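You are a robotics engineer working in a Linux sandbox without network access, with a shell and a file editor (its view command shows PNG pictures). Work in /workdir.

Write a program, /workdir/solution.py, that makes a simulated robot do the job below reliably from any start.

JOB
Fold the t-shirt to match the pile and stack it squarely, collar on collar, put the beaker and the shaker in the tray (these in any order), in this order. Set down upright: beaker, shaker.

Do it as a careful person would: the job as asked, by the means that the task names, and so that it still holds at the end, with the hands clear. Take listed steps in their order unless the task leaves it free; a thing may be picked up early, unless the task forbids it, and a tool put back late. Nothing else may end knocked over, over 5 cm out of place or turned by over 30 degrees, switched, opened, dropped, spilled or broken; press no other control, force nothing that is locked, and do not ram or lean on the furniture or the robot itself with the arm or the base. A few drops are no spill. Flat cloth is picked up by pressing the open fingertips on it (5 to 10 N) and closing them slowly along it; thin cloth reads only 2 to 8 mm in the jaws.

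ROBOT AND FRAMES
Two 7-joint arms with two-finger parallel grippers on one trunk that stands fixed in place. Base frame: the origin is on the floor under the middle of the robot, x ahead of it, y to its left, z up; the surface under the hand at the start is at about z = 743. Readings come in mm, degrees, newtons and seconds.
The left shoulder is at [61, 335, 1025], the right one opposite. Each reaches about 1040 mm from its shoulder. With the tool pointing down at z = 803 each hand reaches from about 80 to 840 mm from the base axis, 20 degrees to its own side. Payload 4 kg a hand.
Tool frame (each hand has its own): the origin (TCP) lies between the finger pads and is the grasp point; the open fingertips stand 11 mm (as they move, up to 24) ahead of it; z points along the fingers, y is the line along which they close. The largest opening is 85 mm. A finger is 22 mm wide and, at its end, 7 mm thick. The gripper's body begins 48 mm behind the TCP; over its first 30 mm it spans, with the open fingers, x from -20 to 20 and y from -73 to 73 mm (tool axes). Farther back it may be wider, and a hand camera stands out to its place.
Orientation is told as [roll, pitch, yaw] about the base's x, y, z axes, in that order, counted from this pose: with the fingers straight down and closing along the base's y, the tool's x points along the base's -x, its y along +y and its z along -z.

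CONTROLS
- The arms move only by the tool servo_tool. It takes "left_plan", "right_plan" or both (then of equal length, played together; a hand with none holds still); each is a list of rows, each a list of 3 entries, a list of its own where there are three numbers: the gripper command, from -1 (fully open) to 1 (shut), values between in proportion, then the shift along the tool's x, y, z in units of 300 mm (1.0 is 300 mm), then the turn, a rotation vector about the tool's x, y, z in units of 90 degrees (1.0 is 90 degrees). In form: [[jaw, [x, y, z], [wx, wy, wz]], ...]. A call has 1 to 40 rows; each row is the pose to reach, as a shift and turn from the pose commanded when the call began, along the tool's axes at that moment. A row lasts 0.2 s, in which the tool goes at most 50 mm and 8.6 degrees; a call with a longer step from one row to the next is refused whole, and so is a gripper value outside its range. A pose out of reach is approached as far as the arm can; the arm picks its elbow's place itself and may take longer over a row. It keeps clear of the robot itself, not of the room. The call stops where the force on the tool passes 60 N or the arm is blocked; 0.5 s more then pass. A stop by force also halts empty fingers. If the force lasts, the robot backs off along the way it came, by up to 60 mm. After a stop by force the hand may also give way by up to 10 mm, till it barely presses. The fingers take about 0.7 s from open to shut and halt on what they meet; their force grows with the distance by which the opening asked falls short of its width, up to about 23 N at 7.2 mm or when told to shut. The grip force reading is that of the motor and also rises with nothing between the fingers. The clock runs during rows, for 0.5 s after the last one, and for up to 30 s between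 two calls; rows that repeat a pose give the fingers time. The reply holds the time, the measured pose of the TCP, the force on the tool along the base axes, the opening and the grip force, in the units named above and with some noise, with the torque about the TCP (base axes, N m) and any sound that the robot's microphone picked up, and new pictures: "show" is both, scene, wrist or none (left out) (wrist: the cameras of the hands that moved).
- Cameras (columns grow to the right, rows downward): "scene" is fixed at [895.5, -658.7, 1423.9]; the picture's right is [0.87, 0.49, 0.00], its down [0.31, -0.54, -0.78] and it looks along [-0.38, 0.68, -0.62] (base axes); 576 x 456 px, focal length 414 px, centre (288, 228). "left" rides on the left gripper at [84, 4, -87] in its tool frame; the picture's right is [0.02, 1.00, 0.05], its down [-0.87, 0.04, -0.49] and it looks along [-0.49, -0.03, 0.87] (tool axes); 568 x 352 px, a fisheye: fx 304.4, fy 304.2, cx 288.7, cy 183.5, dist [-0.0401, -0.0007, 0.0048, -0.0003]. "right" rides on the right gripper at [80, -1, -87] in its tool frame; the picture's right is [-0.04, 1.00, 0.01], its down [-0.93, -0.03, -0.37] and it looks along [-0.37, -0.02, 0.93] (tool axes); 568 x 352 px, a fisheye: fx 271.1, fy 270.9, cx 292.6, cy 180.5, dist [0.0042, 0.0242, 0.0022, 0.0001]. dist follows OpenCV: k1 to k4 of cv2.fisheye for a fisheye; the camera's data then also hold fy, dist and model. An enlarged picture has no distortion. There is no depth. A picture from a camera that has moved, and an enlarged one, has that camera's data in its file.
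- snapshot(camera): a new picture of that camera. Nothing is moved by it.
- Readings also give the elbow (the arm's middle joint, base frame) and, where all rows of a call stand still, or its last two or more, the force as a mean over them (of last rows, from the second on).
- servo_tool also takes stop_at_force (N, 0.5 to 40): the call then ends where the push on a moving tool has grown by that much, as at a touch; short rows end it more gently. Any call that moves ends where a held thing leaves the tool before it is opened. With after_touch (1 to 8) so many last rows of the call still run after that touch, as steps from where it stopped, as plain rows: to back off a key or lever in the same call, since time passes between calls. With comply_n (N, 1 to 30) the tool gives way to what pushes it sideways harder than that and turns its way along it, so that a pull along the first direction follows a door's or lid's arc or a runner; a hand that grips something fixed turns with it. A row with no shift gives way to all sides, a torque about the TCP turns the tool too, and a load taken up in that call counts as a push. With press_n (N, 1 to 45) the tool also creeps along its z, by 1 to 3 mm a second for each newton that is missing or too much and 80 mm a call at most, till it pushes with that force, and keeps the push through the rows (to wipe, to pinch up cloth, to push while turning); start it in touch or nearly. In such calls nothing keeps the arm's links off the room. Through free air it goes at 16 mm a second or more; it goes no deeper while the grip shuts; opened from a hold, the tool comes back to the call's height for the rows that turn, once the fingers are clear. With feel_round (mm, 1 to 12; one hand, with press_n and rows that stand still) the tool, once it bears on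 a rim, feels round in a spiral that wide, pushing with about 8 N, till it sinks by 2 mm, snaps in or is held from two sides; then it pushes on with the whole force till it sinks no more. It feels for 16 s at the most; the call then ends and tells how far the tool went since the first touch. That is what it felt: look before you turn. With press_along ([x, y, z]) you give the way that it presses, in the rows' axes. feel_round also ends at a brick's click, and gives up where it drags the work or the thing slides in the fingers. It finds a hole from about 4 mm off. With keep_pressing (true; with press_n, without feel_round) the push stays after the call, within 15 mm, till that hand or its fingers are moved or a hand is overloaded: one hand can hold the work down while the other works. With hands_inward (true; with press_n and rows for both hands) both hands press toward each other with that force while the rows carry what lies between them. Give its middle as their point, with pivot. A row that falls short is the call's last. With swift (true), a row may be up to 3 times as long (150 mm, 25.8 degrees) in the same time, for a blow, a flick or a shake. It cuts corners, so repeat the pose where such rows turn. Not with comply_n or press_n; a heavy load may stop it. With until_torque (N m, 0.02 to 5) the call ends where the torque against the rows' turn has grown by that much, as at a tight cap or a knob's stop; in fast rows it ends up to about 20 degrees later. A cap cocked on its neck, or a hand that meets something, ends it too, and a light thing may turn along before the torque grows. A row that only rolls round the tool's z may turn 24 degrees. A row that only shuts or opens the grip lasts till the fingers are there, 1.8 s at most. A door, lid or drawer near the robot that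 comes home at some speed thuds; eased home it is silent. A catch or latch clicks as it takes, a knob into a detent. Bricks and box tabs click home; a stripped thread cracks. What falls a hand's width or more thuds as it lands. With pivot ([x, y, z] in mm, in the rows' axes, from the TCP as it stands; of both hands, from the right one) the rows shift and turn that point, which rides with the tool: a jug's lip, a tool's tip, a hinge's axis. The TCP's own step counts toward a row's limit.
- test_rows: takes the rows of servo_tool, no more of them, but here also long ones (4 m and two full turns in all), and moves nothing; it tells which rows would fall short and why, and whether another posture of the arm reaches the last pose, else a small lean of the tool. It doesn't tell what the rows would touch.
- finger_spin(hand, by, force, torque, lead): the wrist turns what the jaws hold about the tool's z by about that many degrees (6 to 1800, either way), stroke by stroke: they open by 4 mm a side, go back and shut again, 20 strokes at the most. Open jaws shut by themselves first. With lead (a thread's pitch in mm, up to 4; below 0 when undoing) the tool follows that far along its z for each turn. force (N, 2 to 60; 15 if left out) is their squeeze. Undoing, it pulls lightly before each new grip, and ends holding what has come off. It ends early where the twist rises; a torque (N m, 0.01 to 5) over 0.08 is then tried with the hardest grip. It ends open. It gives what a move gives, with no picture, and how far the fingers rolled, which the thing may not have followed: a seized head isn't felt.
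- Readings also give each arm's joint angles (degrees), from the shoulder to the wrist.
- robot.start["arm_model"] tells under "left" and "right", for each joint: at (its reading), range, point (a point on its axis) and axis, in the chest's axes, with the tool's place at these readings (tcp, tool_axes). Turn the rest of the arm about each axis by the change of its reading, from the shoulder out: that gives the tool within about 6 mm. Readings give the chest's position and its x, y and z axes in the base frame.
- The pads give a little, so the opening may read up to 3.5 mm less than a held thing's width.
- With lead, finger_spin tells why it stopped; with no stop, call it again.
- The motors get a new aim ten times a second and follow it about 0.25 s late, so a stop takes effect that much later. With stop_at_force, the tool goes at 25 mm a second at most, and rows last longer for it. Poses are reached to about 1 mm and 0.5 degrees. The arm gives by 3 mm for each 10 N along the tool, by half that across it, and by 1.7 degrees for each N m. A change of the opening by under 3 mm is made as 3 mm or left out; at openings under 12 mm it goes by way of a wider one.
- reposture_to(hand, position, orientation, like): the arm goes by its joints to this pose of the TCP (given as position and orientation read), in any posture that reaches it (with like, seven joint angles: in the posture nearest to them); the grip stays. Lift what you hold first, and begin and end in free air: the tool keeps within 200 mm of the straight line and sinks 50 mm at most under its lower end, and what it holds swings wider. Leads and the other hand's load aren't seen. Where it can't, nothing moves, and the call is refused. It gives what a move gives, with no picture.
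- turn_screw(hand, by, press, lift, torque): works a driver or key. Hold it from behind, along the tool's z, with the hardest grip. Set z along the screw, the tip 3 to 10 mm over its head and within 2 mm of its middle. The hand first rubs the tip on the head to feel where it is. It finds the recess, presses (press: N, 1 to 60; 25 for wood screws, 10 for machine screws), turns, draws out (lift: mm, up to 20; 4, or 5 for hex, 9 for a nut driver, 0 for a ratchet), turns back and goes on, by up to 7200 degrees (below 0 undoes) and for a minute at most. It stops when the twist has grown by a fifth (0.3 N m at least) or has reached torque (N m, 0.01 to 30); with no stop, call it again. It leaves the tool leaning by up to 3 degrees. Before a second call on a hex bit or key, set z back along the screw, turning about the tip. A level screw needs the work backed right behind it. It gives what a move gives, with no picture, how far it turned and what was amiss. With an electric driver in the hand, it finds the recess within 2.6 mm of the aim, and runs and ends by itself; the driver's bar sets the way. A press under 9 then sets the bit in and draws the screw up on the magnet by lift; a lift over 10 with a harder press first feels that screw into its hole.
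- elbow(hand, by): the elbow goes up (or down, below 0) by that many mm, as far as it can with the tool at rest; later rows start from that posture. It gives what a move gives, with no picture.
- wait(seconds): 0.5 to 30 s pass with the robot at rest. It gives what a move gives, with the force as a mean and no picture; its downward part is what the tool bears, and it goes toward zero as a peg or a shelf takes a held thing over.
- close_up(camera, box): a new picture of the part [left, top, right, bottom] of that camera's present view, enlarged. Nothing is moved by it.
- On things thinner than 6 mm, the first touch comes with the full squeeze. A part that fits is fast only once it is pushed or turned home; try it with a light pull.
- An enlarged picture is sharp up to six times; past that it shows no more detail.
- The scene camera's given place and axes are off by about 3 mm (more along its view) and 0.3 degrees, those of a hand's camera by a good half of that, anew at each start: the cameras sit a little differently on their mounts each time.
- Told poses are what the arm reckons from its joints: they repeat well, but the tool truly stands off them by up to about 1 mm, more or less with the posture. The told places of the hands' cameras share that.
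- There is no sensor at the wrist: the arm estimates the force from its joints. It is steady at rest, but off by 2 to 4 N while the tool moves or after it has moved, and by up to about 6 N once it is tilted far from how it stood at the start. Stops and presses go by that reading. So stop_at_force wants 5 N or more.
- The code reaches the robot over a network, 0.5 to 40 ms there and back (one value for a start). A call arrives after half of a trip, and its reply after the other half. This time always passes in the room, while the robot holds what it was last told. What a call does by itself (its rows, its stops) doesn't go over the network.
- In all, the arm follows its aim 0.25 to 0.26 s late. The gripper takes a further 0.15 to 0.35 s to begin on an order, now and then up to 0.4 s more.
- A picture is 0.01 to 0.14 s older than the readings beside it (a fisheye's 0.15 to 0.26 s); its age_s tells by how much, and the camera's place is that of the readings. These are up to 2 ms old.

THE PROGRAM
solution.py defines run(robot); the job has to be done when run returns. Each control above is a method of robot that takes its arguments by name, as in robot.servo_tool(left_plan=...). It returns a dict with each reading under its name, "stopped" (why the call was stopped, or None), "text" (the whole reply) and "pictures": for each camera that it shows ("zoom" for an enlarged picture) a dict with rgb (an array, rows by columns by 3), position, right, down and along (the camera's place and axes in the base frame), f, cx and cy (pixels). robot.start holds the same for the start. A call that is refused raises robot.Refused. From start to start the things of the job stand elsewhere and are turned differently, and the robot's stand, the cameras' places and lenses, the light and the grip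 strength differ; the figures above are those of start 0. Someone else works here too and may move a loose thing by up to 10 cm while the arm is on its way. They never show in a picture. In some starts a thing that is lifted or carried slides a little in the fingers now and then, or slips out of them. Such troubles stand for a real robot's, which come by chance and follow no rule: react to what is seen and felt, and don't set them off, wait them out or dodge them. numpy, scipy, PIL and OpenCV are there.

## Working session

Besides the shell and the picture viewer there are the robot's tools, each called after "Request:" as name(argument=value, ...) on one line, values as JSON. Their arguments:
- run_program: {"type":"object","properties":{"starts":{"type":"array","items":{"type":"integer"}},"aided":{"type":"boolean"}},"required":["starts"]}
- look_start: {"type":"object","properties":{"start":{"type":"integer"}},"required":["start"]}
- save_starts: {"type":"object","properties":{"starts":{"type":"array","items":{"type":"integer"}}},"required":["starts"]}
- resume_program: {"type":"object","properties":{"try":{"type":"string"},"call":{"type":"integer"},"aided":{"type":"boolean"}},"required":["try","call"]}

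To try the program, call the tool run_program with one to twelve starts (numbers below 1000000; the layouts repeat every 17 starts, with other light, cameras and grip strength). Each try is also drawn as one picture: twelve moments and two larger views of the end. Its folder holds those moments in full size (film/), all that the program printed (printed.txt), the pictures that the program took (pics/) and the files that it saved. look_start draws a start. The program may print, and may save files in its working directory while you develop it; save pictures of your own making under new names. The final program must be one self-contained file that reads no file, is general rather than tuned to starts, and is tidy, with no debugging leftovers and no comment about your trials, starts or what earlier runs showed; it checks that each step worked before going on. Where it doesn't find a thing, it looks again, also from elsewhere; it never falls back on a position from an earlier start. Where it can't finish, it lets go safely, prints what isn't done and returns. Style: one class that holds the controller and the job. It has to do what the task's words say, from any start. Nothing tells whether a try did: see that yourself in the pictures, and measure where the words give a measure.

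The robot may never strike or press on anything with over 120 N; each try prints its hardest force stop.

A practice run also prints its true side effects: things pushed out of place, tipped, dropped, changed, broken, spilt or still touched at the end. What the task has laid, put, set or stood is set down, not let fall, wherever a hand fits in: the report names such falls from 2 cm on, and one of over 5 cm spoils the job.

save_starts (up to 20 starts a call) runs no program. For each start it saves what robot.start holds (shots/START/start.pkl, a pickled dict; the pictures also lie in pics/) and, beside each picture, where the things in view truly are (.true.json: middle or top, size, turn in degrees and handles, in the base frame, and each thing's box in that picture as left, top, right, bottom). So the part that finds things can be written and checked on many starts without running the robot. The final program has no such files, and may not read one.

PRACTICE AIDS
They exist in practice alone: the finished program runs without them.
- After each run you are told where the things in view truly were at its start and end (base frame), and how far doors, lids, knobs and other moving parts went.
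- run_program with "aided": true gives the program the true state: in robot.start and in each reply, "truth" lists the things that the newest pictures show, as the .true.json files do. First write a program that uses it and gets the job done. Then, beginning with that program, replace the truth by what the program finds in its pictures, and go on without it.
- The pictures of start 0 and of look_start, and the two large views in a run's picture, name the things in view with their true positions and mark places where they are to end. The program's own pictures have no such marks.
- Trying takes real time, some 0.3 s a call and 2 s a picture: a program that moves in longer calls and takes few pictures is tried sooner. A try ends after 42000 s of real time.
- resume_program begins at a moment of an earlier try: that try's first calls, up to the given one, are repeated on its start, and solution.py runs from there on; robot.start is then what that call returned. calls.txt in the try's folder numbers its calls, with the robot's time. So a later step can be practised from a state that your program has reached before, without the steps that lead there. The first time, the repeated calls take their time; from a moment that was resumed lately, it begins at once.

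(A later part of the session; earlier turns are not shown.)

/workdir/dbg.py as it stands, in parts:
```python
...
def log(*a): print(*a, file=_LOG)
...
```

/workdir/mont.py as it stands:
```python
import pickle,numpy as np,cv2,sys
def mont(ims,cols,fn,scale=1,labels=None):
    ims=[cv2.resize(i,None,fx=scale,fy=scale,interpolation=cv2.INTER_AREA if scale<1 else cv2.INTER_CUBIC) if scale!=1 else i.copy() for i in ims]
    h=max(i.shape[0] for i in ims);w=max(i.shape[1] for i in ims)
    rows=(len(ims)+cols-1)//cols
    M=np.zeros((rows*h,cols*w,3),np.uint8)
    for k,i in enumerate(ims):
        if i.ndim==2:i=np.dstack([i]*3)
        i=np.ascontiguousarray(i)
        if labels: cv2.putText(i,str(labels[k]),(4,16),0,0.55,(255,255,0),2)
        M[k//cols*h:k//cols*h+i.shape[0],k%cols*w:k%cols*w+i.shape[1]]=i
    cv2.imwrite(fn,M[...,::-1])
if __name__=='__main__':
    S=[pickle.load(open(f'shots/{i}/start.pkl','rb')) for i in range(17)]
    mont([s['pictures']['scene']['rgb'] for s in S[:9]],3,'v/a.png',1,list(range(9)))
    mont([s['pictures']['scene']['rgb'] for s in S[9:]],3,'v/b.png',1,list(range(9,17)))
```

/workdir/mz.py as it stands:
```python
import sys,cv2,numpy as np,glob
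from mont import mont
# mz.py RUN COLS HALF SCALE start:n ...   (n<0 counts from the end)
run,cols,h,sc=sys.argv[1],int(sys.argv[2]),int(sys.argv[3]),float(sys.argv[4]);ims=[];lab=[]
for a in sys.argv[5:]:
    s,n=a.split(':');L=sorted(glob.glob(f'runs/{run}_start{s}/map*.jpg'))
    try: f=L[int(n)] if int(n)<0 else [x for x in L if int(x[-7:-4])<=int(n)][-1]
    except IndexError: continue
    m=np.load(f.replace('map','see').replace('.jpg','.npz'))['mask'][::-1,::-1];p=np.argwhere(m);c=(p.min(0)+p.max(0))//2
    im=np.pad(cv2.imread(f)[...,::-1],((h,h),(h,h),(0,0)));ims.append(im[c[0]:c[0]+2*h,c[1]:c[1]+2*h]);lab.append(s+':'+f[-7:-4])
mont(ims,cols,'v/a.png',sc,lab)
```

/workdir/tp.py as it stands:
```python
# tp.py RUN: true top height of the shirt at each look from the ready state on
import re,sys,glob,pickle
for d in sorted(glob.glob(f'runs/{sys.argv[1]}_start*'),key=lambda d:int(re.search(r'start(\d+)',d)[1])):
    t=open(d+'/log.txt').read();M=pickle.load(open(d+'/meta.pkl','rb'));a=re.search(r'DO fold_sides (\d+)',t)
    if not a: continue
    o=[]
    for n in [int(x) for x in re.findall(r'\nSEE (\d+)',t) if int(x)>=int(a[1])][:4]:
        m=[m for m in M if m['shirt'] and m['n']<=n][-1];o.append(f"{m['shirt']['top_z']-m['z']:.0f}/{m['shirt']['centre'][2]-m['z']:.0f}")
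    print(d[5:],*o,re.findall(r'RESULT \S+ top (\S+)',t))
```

View /workdir/v/a.png

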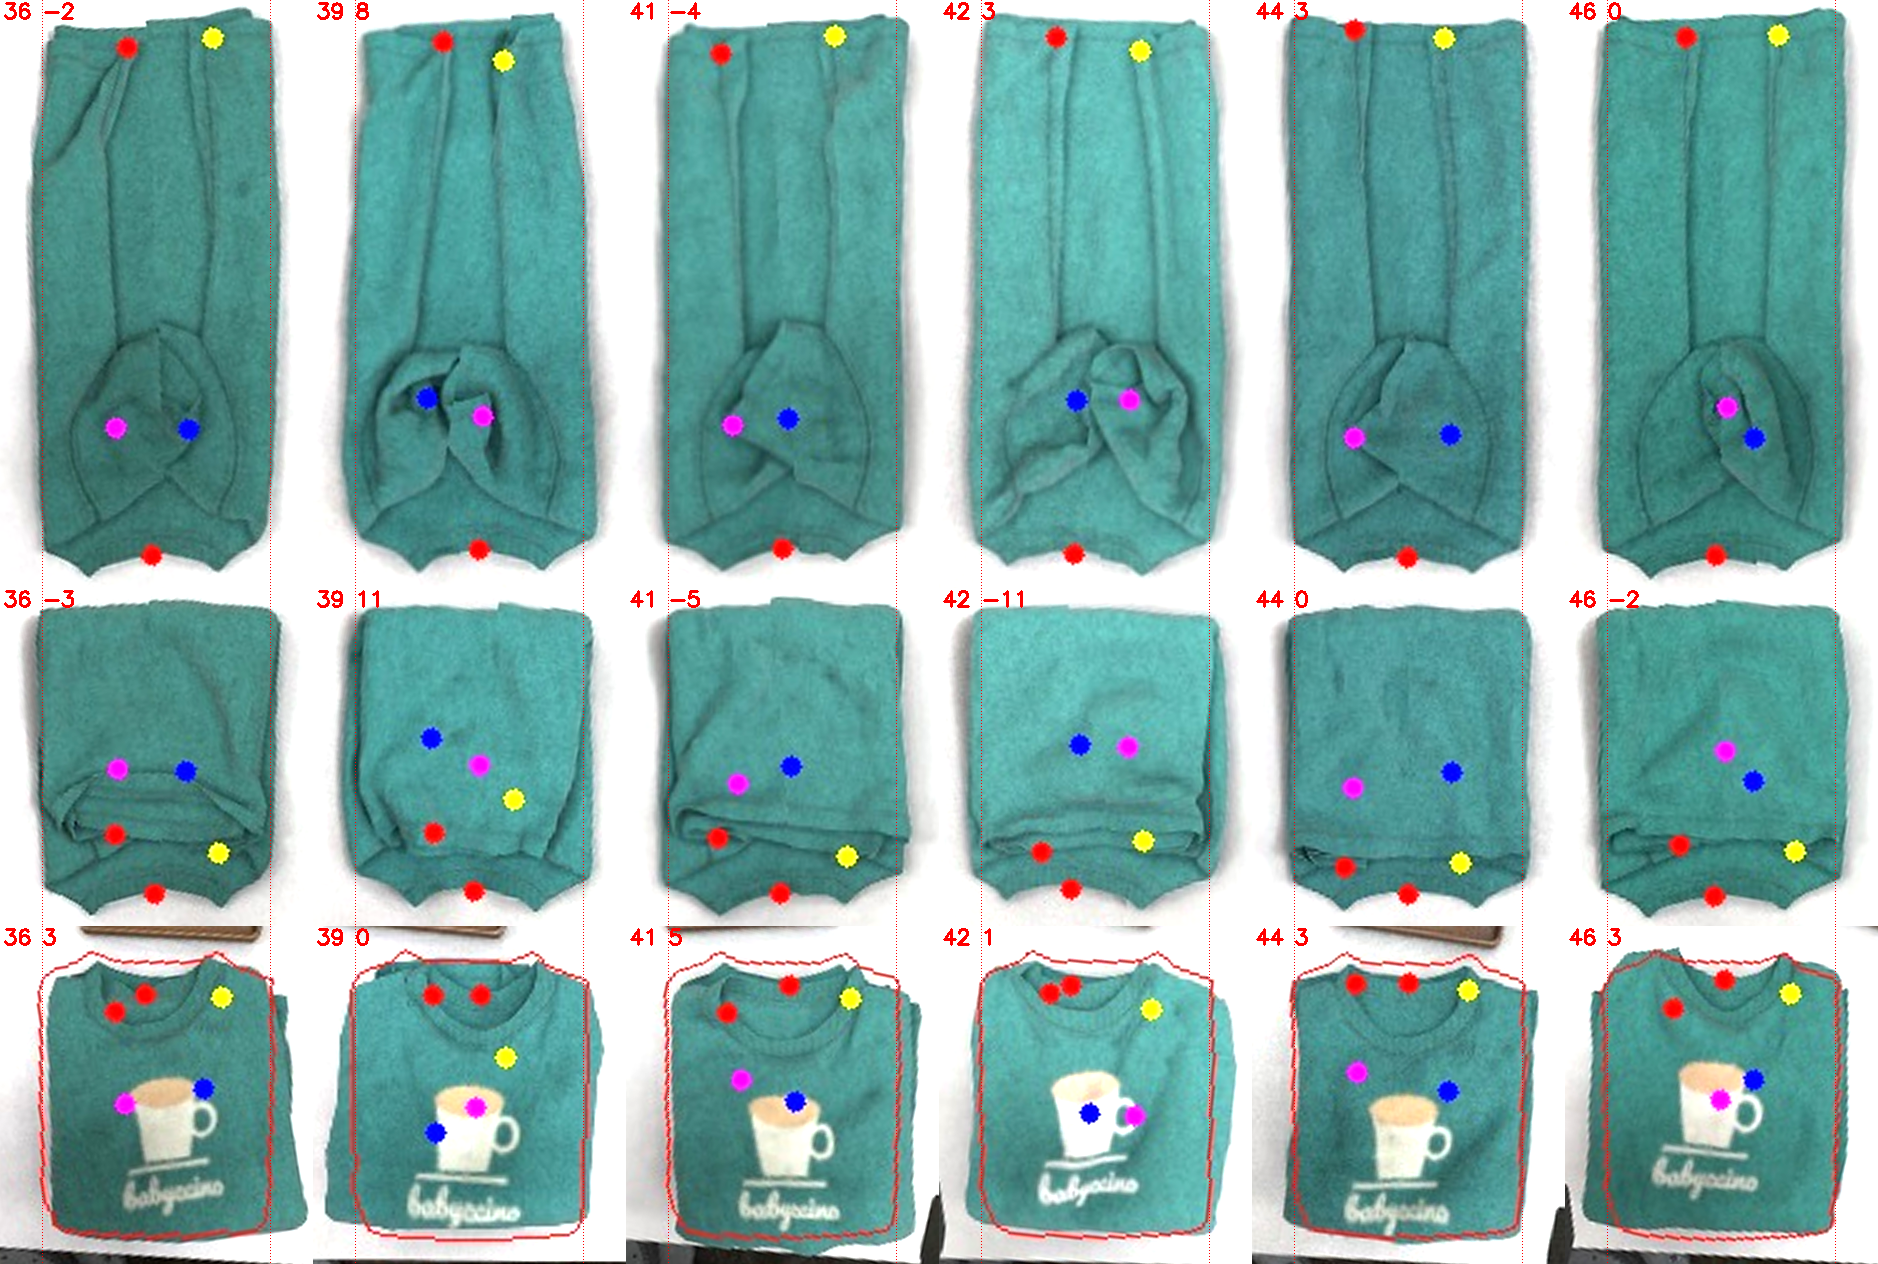

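```bash
cd /workdir && for s in 38 43; do grep -B7 "TROUBLE the cloth slipped" runs/023_start$s/log.txt | cut -c1-230 | head -20; done; python mz.py 023 3 130 1.6 35:153 35:168 35:182 2>&1 | tail -1; ls runs/023_start35/map*|tr '\n' ' '|sed 's/runs.023_start35.//g'
```

```text
      shirt [[507,175,742],[515,243,742],[513,312,742],[556,117,742]] neck[533,247,795] C[[437,256],[571,87],[636,154],[541,322]] top77
#86 servo follow<draw_out<spread w395 t173.3 L[566,134] h10.7 [-15,0,0] g0.0 F[0.2 1.2 0.3] j[21,49,0,85,0,46,-6]
      shirt [[507,175,742],[515,243,742],[515,312,742],[556,119,742]] neck[533,242,798] C[[438,256],[566,92],[636,152],[529,322]] top76
#87 servo set_gap<let_go<let_go w414 t174.4 L[565,134] h10.4 [-15,0,0] g21.7 F[0.  1.4 1. ] j[21,49,0,86,0,46,-6]
      shirt [[508,175,742],[514,244,742],[513,313,742],[558,127,742]] neck[532,248,797] C[[437,256],[567,98],[639,160],[526,325]] top75
#88 servo let_go<let_go<follow w454 t176.5 L[565,134] h66.5 [-15,0,0] g44.8 F[1.6 0.1 0. ] j[21,44,0,83,0,53,-6]
      shirt [[510,179,742],[512,250,742],[507,320,742],[564,137,742]] neck[529,257,795] C[[434,245],[581,108],[643,178],[519,333]] top75
TROUBLE the cloth slipped or caught
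      shirt [[406,98,748],[423,16,748],[447,93,746],[479,102,748]] neck[369,61,733] C[[390,-38],[594,-18],[576,168],[368,141]] top46
#185 servo follow<draw_out<spread w2455 t414.5 L[576,-240] h525.5 [-31,47,0] g0.0 F[ 1.  -0.7 -1.5] j[54,36,-4,32,22,69,-25] STOP stopped in row 15 (left hand): the held thing left the tool; the commanded pose is now the measured 
      shirt [[458,-196,733],[473,-309,736],[525,-211,732],[612,-98,732]] neck[560,-273,733] C[[450,-282],[551,-345],[626,-83],[508,-77]] top88
#186 servo follow<draw_out<spread w2466 t418.2 L[594,3] h9.9 [47,0,0] g0.0 F[ 0.5 -1.5 -1.2] j[33,59,3,63,-4,58,-76]
      shirt [[458,-196,733],[472,-309,736],[525,-211,732],[612,-98,732]] neck[560,-273,733] C[[450,-282],[551,-345],[626,-83],[508,-77]] top88
#187 servo set_gap<let_go<let_go w2467 t419.5 L[593,2] h10.1 [47,0,0] g22.0 F[ 1.3 -1.1 -0.1] j[33,59,3,64,-4,58,-76]
#188 servo let_go<let_go<follow w2468 t421.8 L[594,2] h66.5 [47,0,0] g45.0 F[ 1.4 -0.6 -0.9] j[33,55,4,61,-3,64,-76]
TROUBLE the cloth slipped or caught
--
#203 wait rest<follow<draw_out w2687 t448.8 L[564,-295] h237.9 [-27,30,0] g3.1 F[ 2.1 -0.3 -1. ] j[59,54,7,38,10,62,-32] R[477,-301] h520.4 [1,30,0] g85.2 F[-0.5 -0.2  1.6] j[6,-6,0,78,3,78,-6]
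#204 servo follow<draw_out<spread w2710 t450.6 L[558,-342] h16.2 [-36,23,0] g3.1 F[ 1.1 -0.7 -0.1] j[57,76,2,27,8,56,-23]
      shirt [[454,-191,733],[457,-311,737],[520,-350,732],[626,-164,732]] neck[534,-360,733] C[[441,-294],[538,-373],[645,-158],[522,-96]] top83
#205 servo set_gap<let_go<let_go w2726 t451.8 L[558,-341] h14.5 [-36,22,0] g22.0 F[ 0.9 -1.1 -1.9] j[56,76,1,27,7,56,-23]
      shirt [[454,-191,733],[457,-311,737],[519,-350,732],[626,-164,732]] neck[533,-360,732] C[[441,-294],[537,-374],[645,-158],[522,-96]] top83
#206 servo let_go<let_go<follow w2747 t453.9 L[558,-341] h71.7 [-36,22,0] g45.3 F[ 1.9 -0.2 -1. ] j[56,73,1,24,7,62,-22]
      shirt [[454,-191,733],[457,-311,736],[521,-350,732],[626,-164,732]] neck[536,-360,733] C[[441,-294],[538,-375],[645,-158],[522,-96]] top83
TROUBLE the cloth slipped or caught
map089.jpg map098.jpg map114.jpg map126.jpg map138.jpg map153.jpg map165.jpg map182.jpg map192.jpg map208.jpg map220.jpg map232.jpg map244.jpg map257.jpg map269.jpg map282.jpg map307.jpg 
```

```bash
cd /workdir && grep -E "^#(83|84|85) " runs/023_start38/log.txt | cut -c1-330;  grep -E "^#(184|19[4-9]|20[0-3]) " runs/023_start43/log.txt | cut -c1-330; python mz.py 023 3 130 1.6 35:138 35:153 35:165 2>&1 | tail -1
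```

```text
#83 servo pinch<draw_out<spread w157 t163.3 L[566,133] h8.1 [-15,0,0] g30.4 F[0.1 1.  2. ] j[21,49,0,85,0,46,-6]
#84 servo pinch<draw_out<spread w349 t170.2 L[567,134] h5.4 [-15,0,0] g4.9 F[1.8 1.4 7.6] j[21,49,0,86,0,45,-6]
#85 servo follow<draw_out<spread w374 t171.8 L[547,95] h159.5 [-15,0,0] g0.0 F[0.4 0.4 2. ] j[26,37,0,77,0,66,-11] STOP stopped in row 4 (left hand): the held thing left the tool; the commanded pose is now the measured one
#184 servo pinch<draw_out<spread w2398 t410.9 L[596,1] h7.7 [47,0,0] g1.6 F[0.7 0.6 7.3] j[33,59,2,63,-2,58,-77]
#194 repos reposture<approach<pinch w2478 t432.6 L[547,-327] h170.2 [-37,22,0] g85.2 F[ 0.3 -1.2 -1.9] j[56,66,0,23,8,71,-21]
#195 servo travel<pinch<draw_out w2479 t434.0 L[559,-342] h64.5 [-36,23,0] g30.4 F[ 0.3 -0.8 -0.7] j[56,73,1,25,8,61,-22]
#196 servo pinch<draw_out<spread w2486 t435.3 L[557,-341] h10.1 [-37,22,0] g30.4 F[ 0.8 -1.7 -0.9] j[56,76,1,27,8,55,-23]
#197 servo pinch<draw_out<spread w2602 t442.4 L[560,-342] h6.9 [-36,23,0] g5.9 F[ 2.7 -0.7  7.5] j[56,77,1,26,8,55,-23]
#198 servo follow<draw_out<spread w2628 t444.2 L[564,-294] h237.9 [-27,30,0] g3.1 F[ 2.2 -0.1 -1.3] j[59,54,7,38,10,62,-32]
#199 wait rest<follow<draw_out w2642 t445.3 L[564,-295] h237.8 [-27,30,0] g3.1 F[ 2.1 -0.3 -1. ] j[59,54,7,38,10,62,-32] R[477,-301] h520.4 [1,30,0] g85.2 F[-0.5  0.   1.5] j[6,-6,0,78,3,78,-6]
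#200 servo follow<draw_out<spread w2653 t446.0 L[564,-295] h237.9 [-27,30,0] g3.1 F[ 2.1 -0.3 -1. ] j[59,54,7,38,10,62,-32]
#201 wait rest<follow<draw_out w2665 t447.0 L[564,-295] h237.9 [-27,30,0] g3.1 F[ 2.1 -0.3 -1. ] j[59,54,7,38,10,62,-32] R[477,-301] h520.4 [1,30,0] g85.2 F[-0.5  0.   1.5] j[6,-6,0,78,3,78,-6]
#202 servo follow<draw_out<spread w2675 t447.8 L[564,-295] h237.9 [-27,30,0] g3.1 F[ 2.1 -0.3 -1. ] j[59,54,7,38,10,62,-32]
#203 wait rest<follow<draw_out w2687 t448.8 L[564,-295] h237.9 [-27,30,0] g3.1 F[ 2.1 -0.3 -1. ] j[59,54,7,38,10,62,-32] R[477,-301] h520.4 [1,30,0] g85.2 F[-0.5 -0.2  1.6] j[6,-6,0,78,3,78,-6]
```

View /workdir/v/a.png

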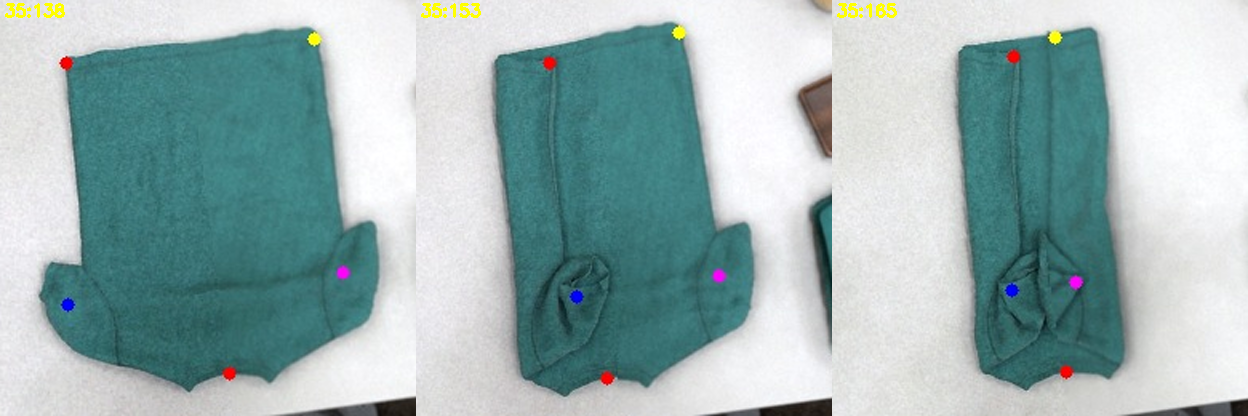

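```bash
cd /workdir && ls runs/023_start39/map*|tr '\n' ' '|sed 's/runs.023_start39.//g'; python mz.py 023 4 170 1.2 39:266 39:276 39:292 39:301 39:316 39:329 39:341 39:353 2>&1 | tail -1
```

```text
map112.jpg map121.jpg map138.jpg map150.jpg map162.jpg map180.jpg map192.jpg map204.jpg map232.jpg map266.jpg map275.jpg map292.jpg map301.jpg map316.jpg map329.jpg map341.jpg map353.jpg map362.jpg map379.jpg 
```

View /workdir/v/a.png

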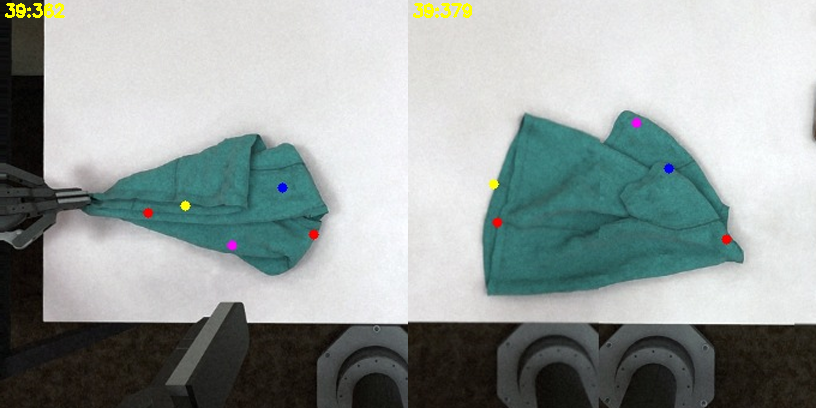

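```bash
cd /workdir; python mz.py 023 2 170 1.2 39:362 39:379 2>&1 | tail -1
```

```text
(no output)
```

View /workdir/v/a.png

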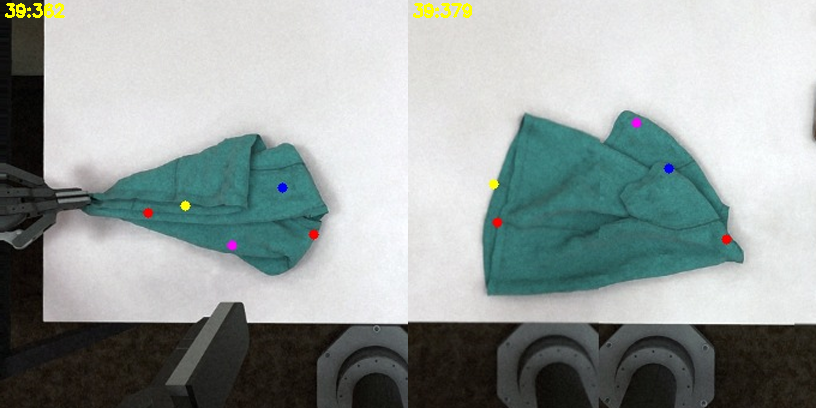

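```bash
cd /workdir && grep -E "^#(16[7-9]|17[0-6]|18[5-9]) " runs/023_start39/log.txt | grep -v "wait\|close" | cut -c1-300;  grep -E "^#(19[0-9]|20[89]|21[0-1]) " runs/023_start42/log.txt | grep -v "wait\|close"| cut -c1-300; for d in runs/02[23]_start*; do echo -n "${d#runs/}:$(grep -c 'servo follow<carry_cloth<fold_over' $d/log.txt)/$(grep -c 'DO fold_over' $d/log.txt) "; done
```

```text
#167 servo pinch<carry_cloth<fold_over w1738 t364.7 L[590,178] h8.5 [16,30,0] g3.1 F[-0.2 -0.4  8.3] j[46,46,26,113,50,4,-96] R[866,142] h9.9 [16,46,0] g3.6 F[ 2.4 -2.3  7.9] j[36,79,6,33,21,26,-36]
#168 servo follow<carry_cloth<fold_over w1798 t368.9 L[614,-36] h23.3 [-13,45,0] g2.9 F[-1.5  1.2  0.7] j[74,60,48,107,37,-17,-85] R[870,48] h15.1 [-3,44,-1] g3.6 F[2.4 0.  2.4] j[38,77,15,37,25,35,-59]
#169 servo set_gap<let_go<let_go w1811 t370.0 L[614,-36] h23.3 [-13,45,0] g22.1 F[-1.6  1.1  0.8] j[74,60,48,107,37,-17,-85] R[870,48] h13.9 [-3,44,-1] g21.6 F[2.6 0.  1.1] j[38,77,15,37,25,35,-59]
#170 servo let_go<let_go<carry_cloth w1857 t375.5 L[618,-77] h82.3 [-13,45,0] g44.9 F[-1.8  1.3  1.3] j[89,84,92,100,74,-52,-147] R[875,6] h74.0 [-3,44,-1] g44.9 F[ 2.7  0.8 -1.1] j[35,68,13,45,25,33,-55]
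#171 servo travel<see_shirt<see_shirt w1858 t376.2 L[618,-77] h89.6 [-13,45,0] g44.9 F[-1.5  1.6  1.1] j[89,83,93,100,75,-52,-147] R[875,9] h159.9 [-3,44,0] g44.9 F[3.5 1.3 1.4] j[34,63,10,41,24,41,-49]
#173 servo travel<see_shirt<see_shirt w1860 t378.6 L[615,-52] h127.0 [-12,42,0] g84.8 F[-1.8  1.8  1.5] j[87,78,96,101,82,-56,-148]
#174 servo travel<see_shirt<see_shirt w1861 t381.1 R[598,-175] h401.2 [0,25,0] g84.8 F[ 2.1  0.1 -1.2] j[20,16,-1,71,10,70,-23]
#175 servo travel<see_shirt<see_shirt w1862 t382.1 L[616,-51] h199.5 [-12,42,0] g84.8 F[-0.8  0.6 -0.6] j[87,72,101,96,91,-60,-152]
#176 repos reposture<approach<travel w1867 t390.1 L[598,126] h399.4 [0,25,0] g84.8 F[0.  0.6 1.3] j[27,18,0,67,12,72,-28]
#185 servo pinch<carry_cloth<fold_over w1971 t410.6 L[913,-136] h10.7 [-14,53,0] g3.6 F[-2.8  0.7  7.2] j[36,86,10,22,26,25,-45] R[644,-241] h7.0 [7,23,0] g1.9 F[2.7 1.4 7.9] j[10,44,1,104,3,9,-5]
#186 servo follow<carry_cloth<fold_over w2012 t413.7 L[898,-70] h15.8 [-23,44,0] g3.1 F[-0.5  1.6  2.9] j[22,77,-13,38,28,23,-19] R[616,-18] h18.7 [6,22,0] g1.9 F[2.7 0.8 0.5] j[42,48,13,90,2,23,-31]
#187 servo set_gap<let_go<let_go w2028 t414.8 L[898,-70] h14.9 [-23,44,0] g22.3 F[-1.3  1.3  2.2] j[23,77,-13,38,28,23,-19] R[616,-18] h18.8 [6,22,0] g22.1 F[2.4 0.7 0.2] j[42,48,13,90,2,23,-31]
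#188 servo let_go<let_go<carry_cloth w2053 t417.1 L[894,-27] h74.8 [-23,44,0] g45.1 F[-0.8  0.6  0.3] j[18,68,-15,47,28,22,-16] R[611,24] h78.5 [6,22,0] g45.1 F[ 2.6 -0.2 -0.4] j[47,45,14,83,2,34,-33]
#189 servo travel<see_shirt<see_shirt w2056 t419.7 L[606,94] h399.5 [0,25,0] g85.2 F[-0.1  0.9  0.5] j[24,22,-10,63,18,74,-34] R[607,-208] h398.9 [0,25,0] g85.2 F[ 3.1 -0.5  0.2] j[28,15,17,72,1,68,-13]
#190 servo pinch<carry_cloth<fold_over w2696 t483.1 L[450,245] h4.2 [17,15,-1] g4.0 F[-2.2 -1.4  8.4] j[28,36,13,130,24,2,-59] R[743,211] h7.8 [17,30,0] g3.1 F[-0.4 -3.   7.7] j[44,79,3,25,14,50,-34]
#191 servo follow<carry_cloth<fold_over w2732 t486.1 L[478,16] h21.0 [-3,30,1] g2.5 F[-1.8 -0.2  0.6] j[71,45,30,117,33,3,-82] R[748,103] h11.5 [-3,29,0] g3.1 F[-0.2 -1.  -0.8] j[44,71,11,43,14,46,-53]
#192 servo set_gap<let_go<let_go w2747 t487.4 L[478,16] h21.1 [-3,30,1] g22.3 F[-2.  -0.1  0.5] j[71,45,30,117,33,3,-82] R[748,103] h11.6 [-3,29,0] g22.0 F[-0.2 -1.  -0.7] j[44,71,11,43,14,46,-53]
#193 servo let_go<let_go<carry_cloth w2767 t489.7 L[482,-26] h81.5 [-3,30,0] g45.3 F[-1.1  0.7  0.8] j[67,37,20,108,34,20,-80] R[753,60] h72.6 [-3,29,0] g45.0 F[-1.5 -1.  -1.7] j[41,62,10,50,14,46,-49]
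#194 servo travel<see_shirt<see_shirt w2769 t492.4 L[482,-26] h130.5 [-3,30,0] g45.3 F[-0.6  0.9  0.2] j[84,37,46,107,-10,24,-38] R[751,62] h146.8 [-3,29,0] g45.0 F[-2.5 -1.3 -4.1] j[40,58,9,45,13,55,-45]
#196 servo travel<see_shirt<see_shirt w2770 t494.6 L[481,-16] h144.1 [-3,30,0] g85.2 F[-1.2 -0.1  0.5] j[84,35,47,107,-9,25,-38]
#197 servo travel<see_shirt<see_shirt w2772 t497.1 R[490,-117] h400.4 [5,25,0] g84.9 F[-1.4 -1.9  1.1] j[39,5,5,86,13,68,-32]
#198 servo travel<see_shirt<see_shirt w2772 t498.1 L[481,-17] h199.5 [-3,30,0] g85.2 F[-2.4  0.9  0.8] j[88,30,52,103,-8,34,-37]
#199 repos reposture<approach<travel w2774 t501.3 L[460,184] h399.6 [5,25,0] g85.2 F[-0.9  0.6  0.4] j[37,-2,6,93,16,69,-39]
#208 servo pinch<carry_cloth<fold_over w2899 t519.9 L[776,-80] h5.1 [-4,23,0] g4.0 F[-3.   1.3  7.6] j[34,75,2,30,12,55,-36] R[517,-170] h4.1 [6,7,0] g1.6 F[-0.7  1.3  8.3] j[21,41,1,107,3,24,-16]
#209 servo follow<carry_cloth<fold_over w2944 t522.9 L[762,7] h13.0 [16,22,0] g3.7 F[-1.  -0.1  1. ] j[34,69,8,44,11,53,-53] R[496,24] h18.6 [16,22,0] g1.2 F[-2.2 -2.2  1.4] j[55,43,14,107,10,12,-40]
#210 servo set_gap<let_go<let_go w2957 t524.0 L[762,7] h13.1 [16,22,0] g21.7 F[-0.8  0.   0.7] j[34,69,8,44,11,53,-53] R[496,24] h18.7 [16,22,0] g22.3 F[-2.1 -2.1  1.3] j[55,43,14,107,10,12,-40]
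#211 servo let_go<let_go<carry_cloth w2980 t526.5 L[757,49] h73.0 [16,22,0] g45.0 F[-1.8  0.3  1.1] j[32,60,8,52,11,53,-50] R[491,65] h79.1 [16,22,0] g45.3 F[-1.9 -1.7 -1. ] j[58,39,14,99,9,24,-40]
022_start23:2/2 022_start24:2/2 022_start25:0/0 022_start26:2/2 022_start27:2/2 022_start28:2/2 022_start29:2/2 022_start30:2/2 022_start31:2/2 022_start32:2/2 022_start33:2/2 022_start34:2/2 023_start35:4/4 023_start36:4/4 023_start37:2/2 023_start38:2/2 023_start39:2/2 023_start40:2/2 023_start41:2/2 023_start42:2/2 023_start43:4/4 023_start44:2/2 023_start45:4/4 023_start46:2/2 
```

```bash
cd /workdir && cat > gs.py <<'E'
import re,sys,glob,collections
H=collections.defaultdict(list)
for r in sys.argv[1:]:
  for d in sorted(glob.glob(f'runs/{r}_start*')):
    L=[l for l in open(d+'/log.txt') if l[0]=='#']
    for i,l in enumerate(L):
        m=re.match(r'#(\d+) servo pinch<(\S+)',l)
        if m:
            for h,g in re.findall(r' ([LR])\[\S+ h\S+ \S+ g(\S+)',l):
                g=float(g)
                if g<15:
                    H[m[2]].append(g)
                    if g<2.4: print(d[5:].replace('_start',':'),m[1],m[2].replace('carry_cloth<',''),h,g,'LEFT' if 'left the tool' in L[i+1] else '',end=' | ')
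print()
for k,v in H.items(): print(k,len(v),sorted(collections.Counter(int(x) for x in v).items()))
E
python gs.py 020 021 022 023; python tp.py 023 | cut -c1-150; grep -l "left the tool" runs/02[0-3]*/log.txt | wc -l
```

```text
020:0 227 lay_flat R 2.0  | 020:1 130 fold_over L 2.3  | 020:10 127 lay_flat L 1.6  | 020:10 127 lay_flat R 2.3  | 020:10 155 fold_over R 1.6  | 020:11 139 lay_flat L 2.0  | 020:11 154 lay_flat L 2.0  | 020:11 168 lay_flat L 0.3  | 020:11 227 lay_flat R 1.7  | 020:11 269 fold_over L 2.0  | 020:12 229 fold_over L 2.0  | 020:12 243 fold_over R 2.0  | 020:15 163 lay_flat L 2.0  | 020:16 161 fold_over L 2.3  | 020:16 283 open_out<draw_out R 2.0  | 020:5 173 lay_flat R 2.3  | 020:5 286 lay_flat R 2.3  | 020:8 196 open_out<draw_out R 2.0  | 020:9 149 lay_flat R 2.0  | 020:9 177 fold_over R 2.0  | 021:1 90 open_out<draw_out R 1.7  | 021:1 121 lay_flat L 2.3  | 021:1 135 fold_over L 1.7  | 021:10 201 lay_flat L 2.0  | 021:10 257 fold_over L 2.3  | 021:14 129 draw_out<spread L 2.3  | 021:16 154 fold_over R 2.3  | 021:16 174 fold_over L 2.3  | 021:16 174 fold_over R 1.6  | 021:17 152 lay_flat L 2.3  | 021:17 166 fold_over L 2.1  | 021:17 194 fold_across R 2.1  | 021:3 188 fold_over R 2.1  | 021:4 103 lay_flat L 1.6  | 021:4 145 fold_over L 2.1  | 021:6 139 lay_flat R 2.0  | 021:6 153 lay_flat L 2.0  | 021:9 108 lay_flat R 2.0  | 021:9 136 lay_flat L 1.5  | 021:9 164 fold_over R 2.0  | 022:23 159 fold_over L 2.2  | 022:25 115 draw_out<spread L 2.1  | 022:25 123 open_out<draw_out R 2.3  | 022:25 144 draw_out<spread L 2.1  | 022:25 216 open_out<draw_out R 2.3  | 022:27 213 fold_over L 1.9  | 022:27 213 fold_over R 1.6  | 022:28 151 lay_flat L 0.0  | 022:28 245 lay_flat R 1.6  | 022:29 122 lay_flat R 1.9  | 022:29 134 lay_flat R 1.9  | 022:29 233 open_out<draw_out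 R 1.7  | 022:30 109 lay_flat R 2.1  | 022:30 134 lay_flat L 2.1  | 022:30 134 lay_flat R 2.1  | 022:30 147 lay_flat R 2.3  | 022:30 159 fold_over R 2.3  | 022:30 172 fold_over L 2.1  | 022:30 172 fold_over R 2.1  | 022:31 189 lay_flat R 2.3  | 022:32 190 open_out<draw_out R 1.7  | 022:32 220 lay_flat R 1.7  | 022:32 256 fold_over R 1.9  | 022:33 133 open_out<draw_out R 2.0  | 022:33 149 lay_flat R 2.0  | 022:34 176 fold_across R 2.1  | 023:35 119 lay_flat L 2.1  | 023:35 262 fold_over L 2.1  | 023:37 102 lay_flat L 2.2  | 023:37 138 fold_over L 1.4  | 023:37 138 fold_over R 2.2  | 023:39 125 open_out<draw_out R 1.6  | 023:39 185 fold_over R 1.9  | 023:39 197 fold_across R 1.9  | 023:39 366 open_out<draw_out R 1.9  | 023:40 144 draw_out<spread L 1.6  | 023:40 193 lay_flat L 2.0  | 023:40 193 lay_flat R 2.0  | 023:40 234 fold_over L 2.0  | 023:41 188 lay_flat L 1.6  | 023:42 123 open_out<draw_out R 1.9  | 023:42 208 fold_over R 1.6  | 023:42 295 draw_out<spread L 1.9  | 023:43 102 lay_flat L 0.0  | 023:43 128 fold_over L 1.9  | 023:43 184 draw_out<spread L 1.6 LEFT | 023:43 240 lay_flat R 1.9  | 023:44 146 fold_over R 2.0  | 023:45 156 lay_flat R 2.1  | 023:45 322 fold_over L 2.1  | 023:46 122 lay_flat L 1.6  | 023:46 134 lay_flat L 2.0  | 023:46 146 fold_over R 2.0  | 
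draw_out<spread 97 [(1, 3), (2, 29), (3, 11), (4, 25), (5, 17), (6, 10), (7, 2)]
open_out<draw_out 92 [(1, 6), (2, 31), (3, 24), (4, 11), (5, 10), (6, 8), (7, 2)]
carry_cloth<lay_flat 283 [(0, 3), (1, 11), (2, 85), (3, 102), (4, 71), (5, 11)]
carry_cloth<fold_over 196 [(1, 10), (2, 74), (3, 81), (4, 28), (5, 3)]
carry_cloth<fold_across 90 [(1, 1), (2, 15), (3, 30), (4, 16), (5, 7), (6, 13), (7, 8)]
carry_cloth<turn_onto 56 [(4, 3), (5, 2), (6, 3), (7, 20), (8, 22), (9, 4), (10, 1), (11, 1)]
carry_cloth<turn_onto_pile 42 [(6, 1), (7, 8), (8, 25), (9, 7), (10, 1)]
carry_cloth<take_off_pile 7 [(3, 3), (4, 2), (6, 1), (7, 1)]
023_start35 23/4 36/6 36/8 36/8 ['31.0']
023_start36 23/3 27/4 36/7 37/11 ['36.0', '38.0']
023_start37 26/4 35/6 43/8 41/13 ['31.0']
023_start38 20/3 25/5 41/7 40/12 ['47.0']
023_start39 26/5 34/7 42/9 43/15 ['39.0']
023_start40 22/4 24/6 29/8 39/13 ['34.0']
023_start41 28/5 28/6 35/8 39/13 ['39.0']
023_start42 20/3 33/5 38/7 36/11 ['35.0']
023_start43 24/4 31/6 40/8 47/13 ['33.0']
023_start44 21/3 24/5 27/7 37/11 ['37.0']
023_start45 25/4 28/6 43/8 40/13 []
023_start46 20/4 22/6 42/8 37/12 ['35.0']
13
```

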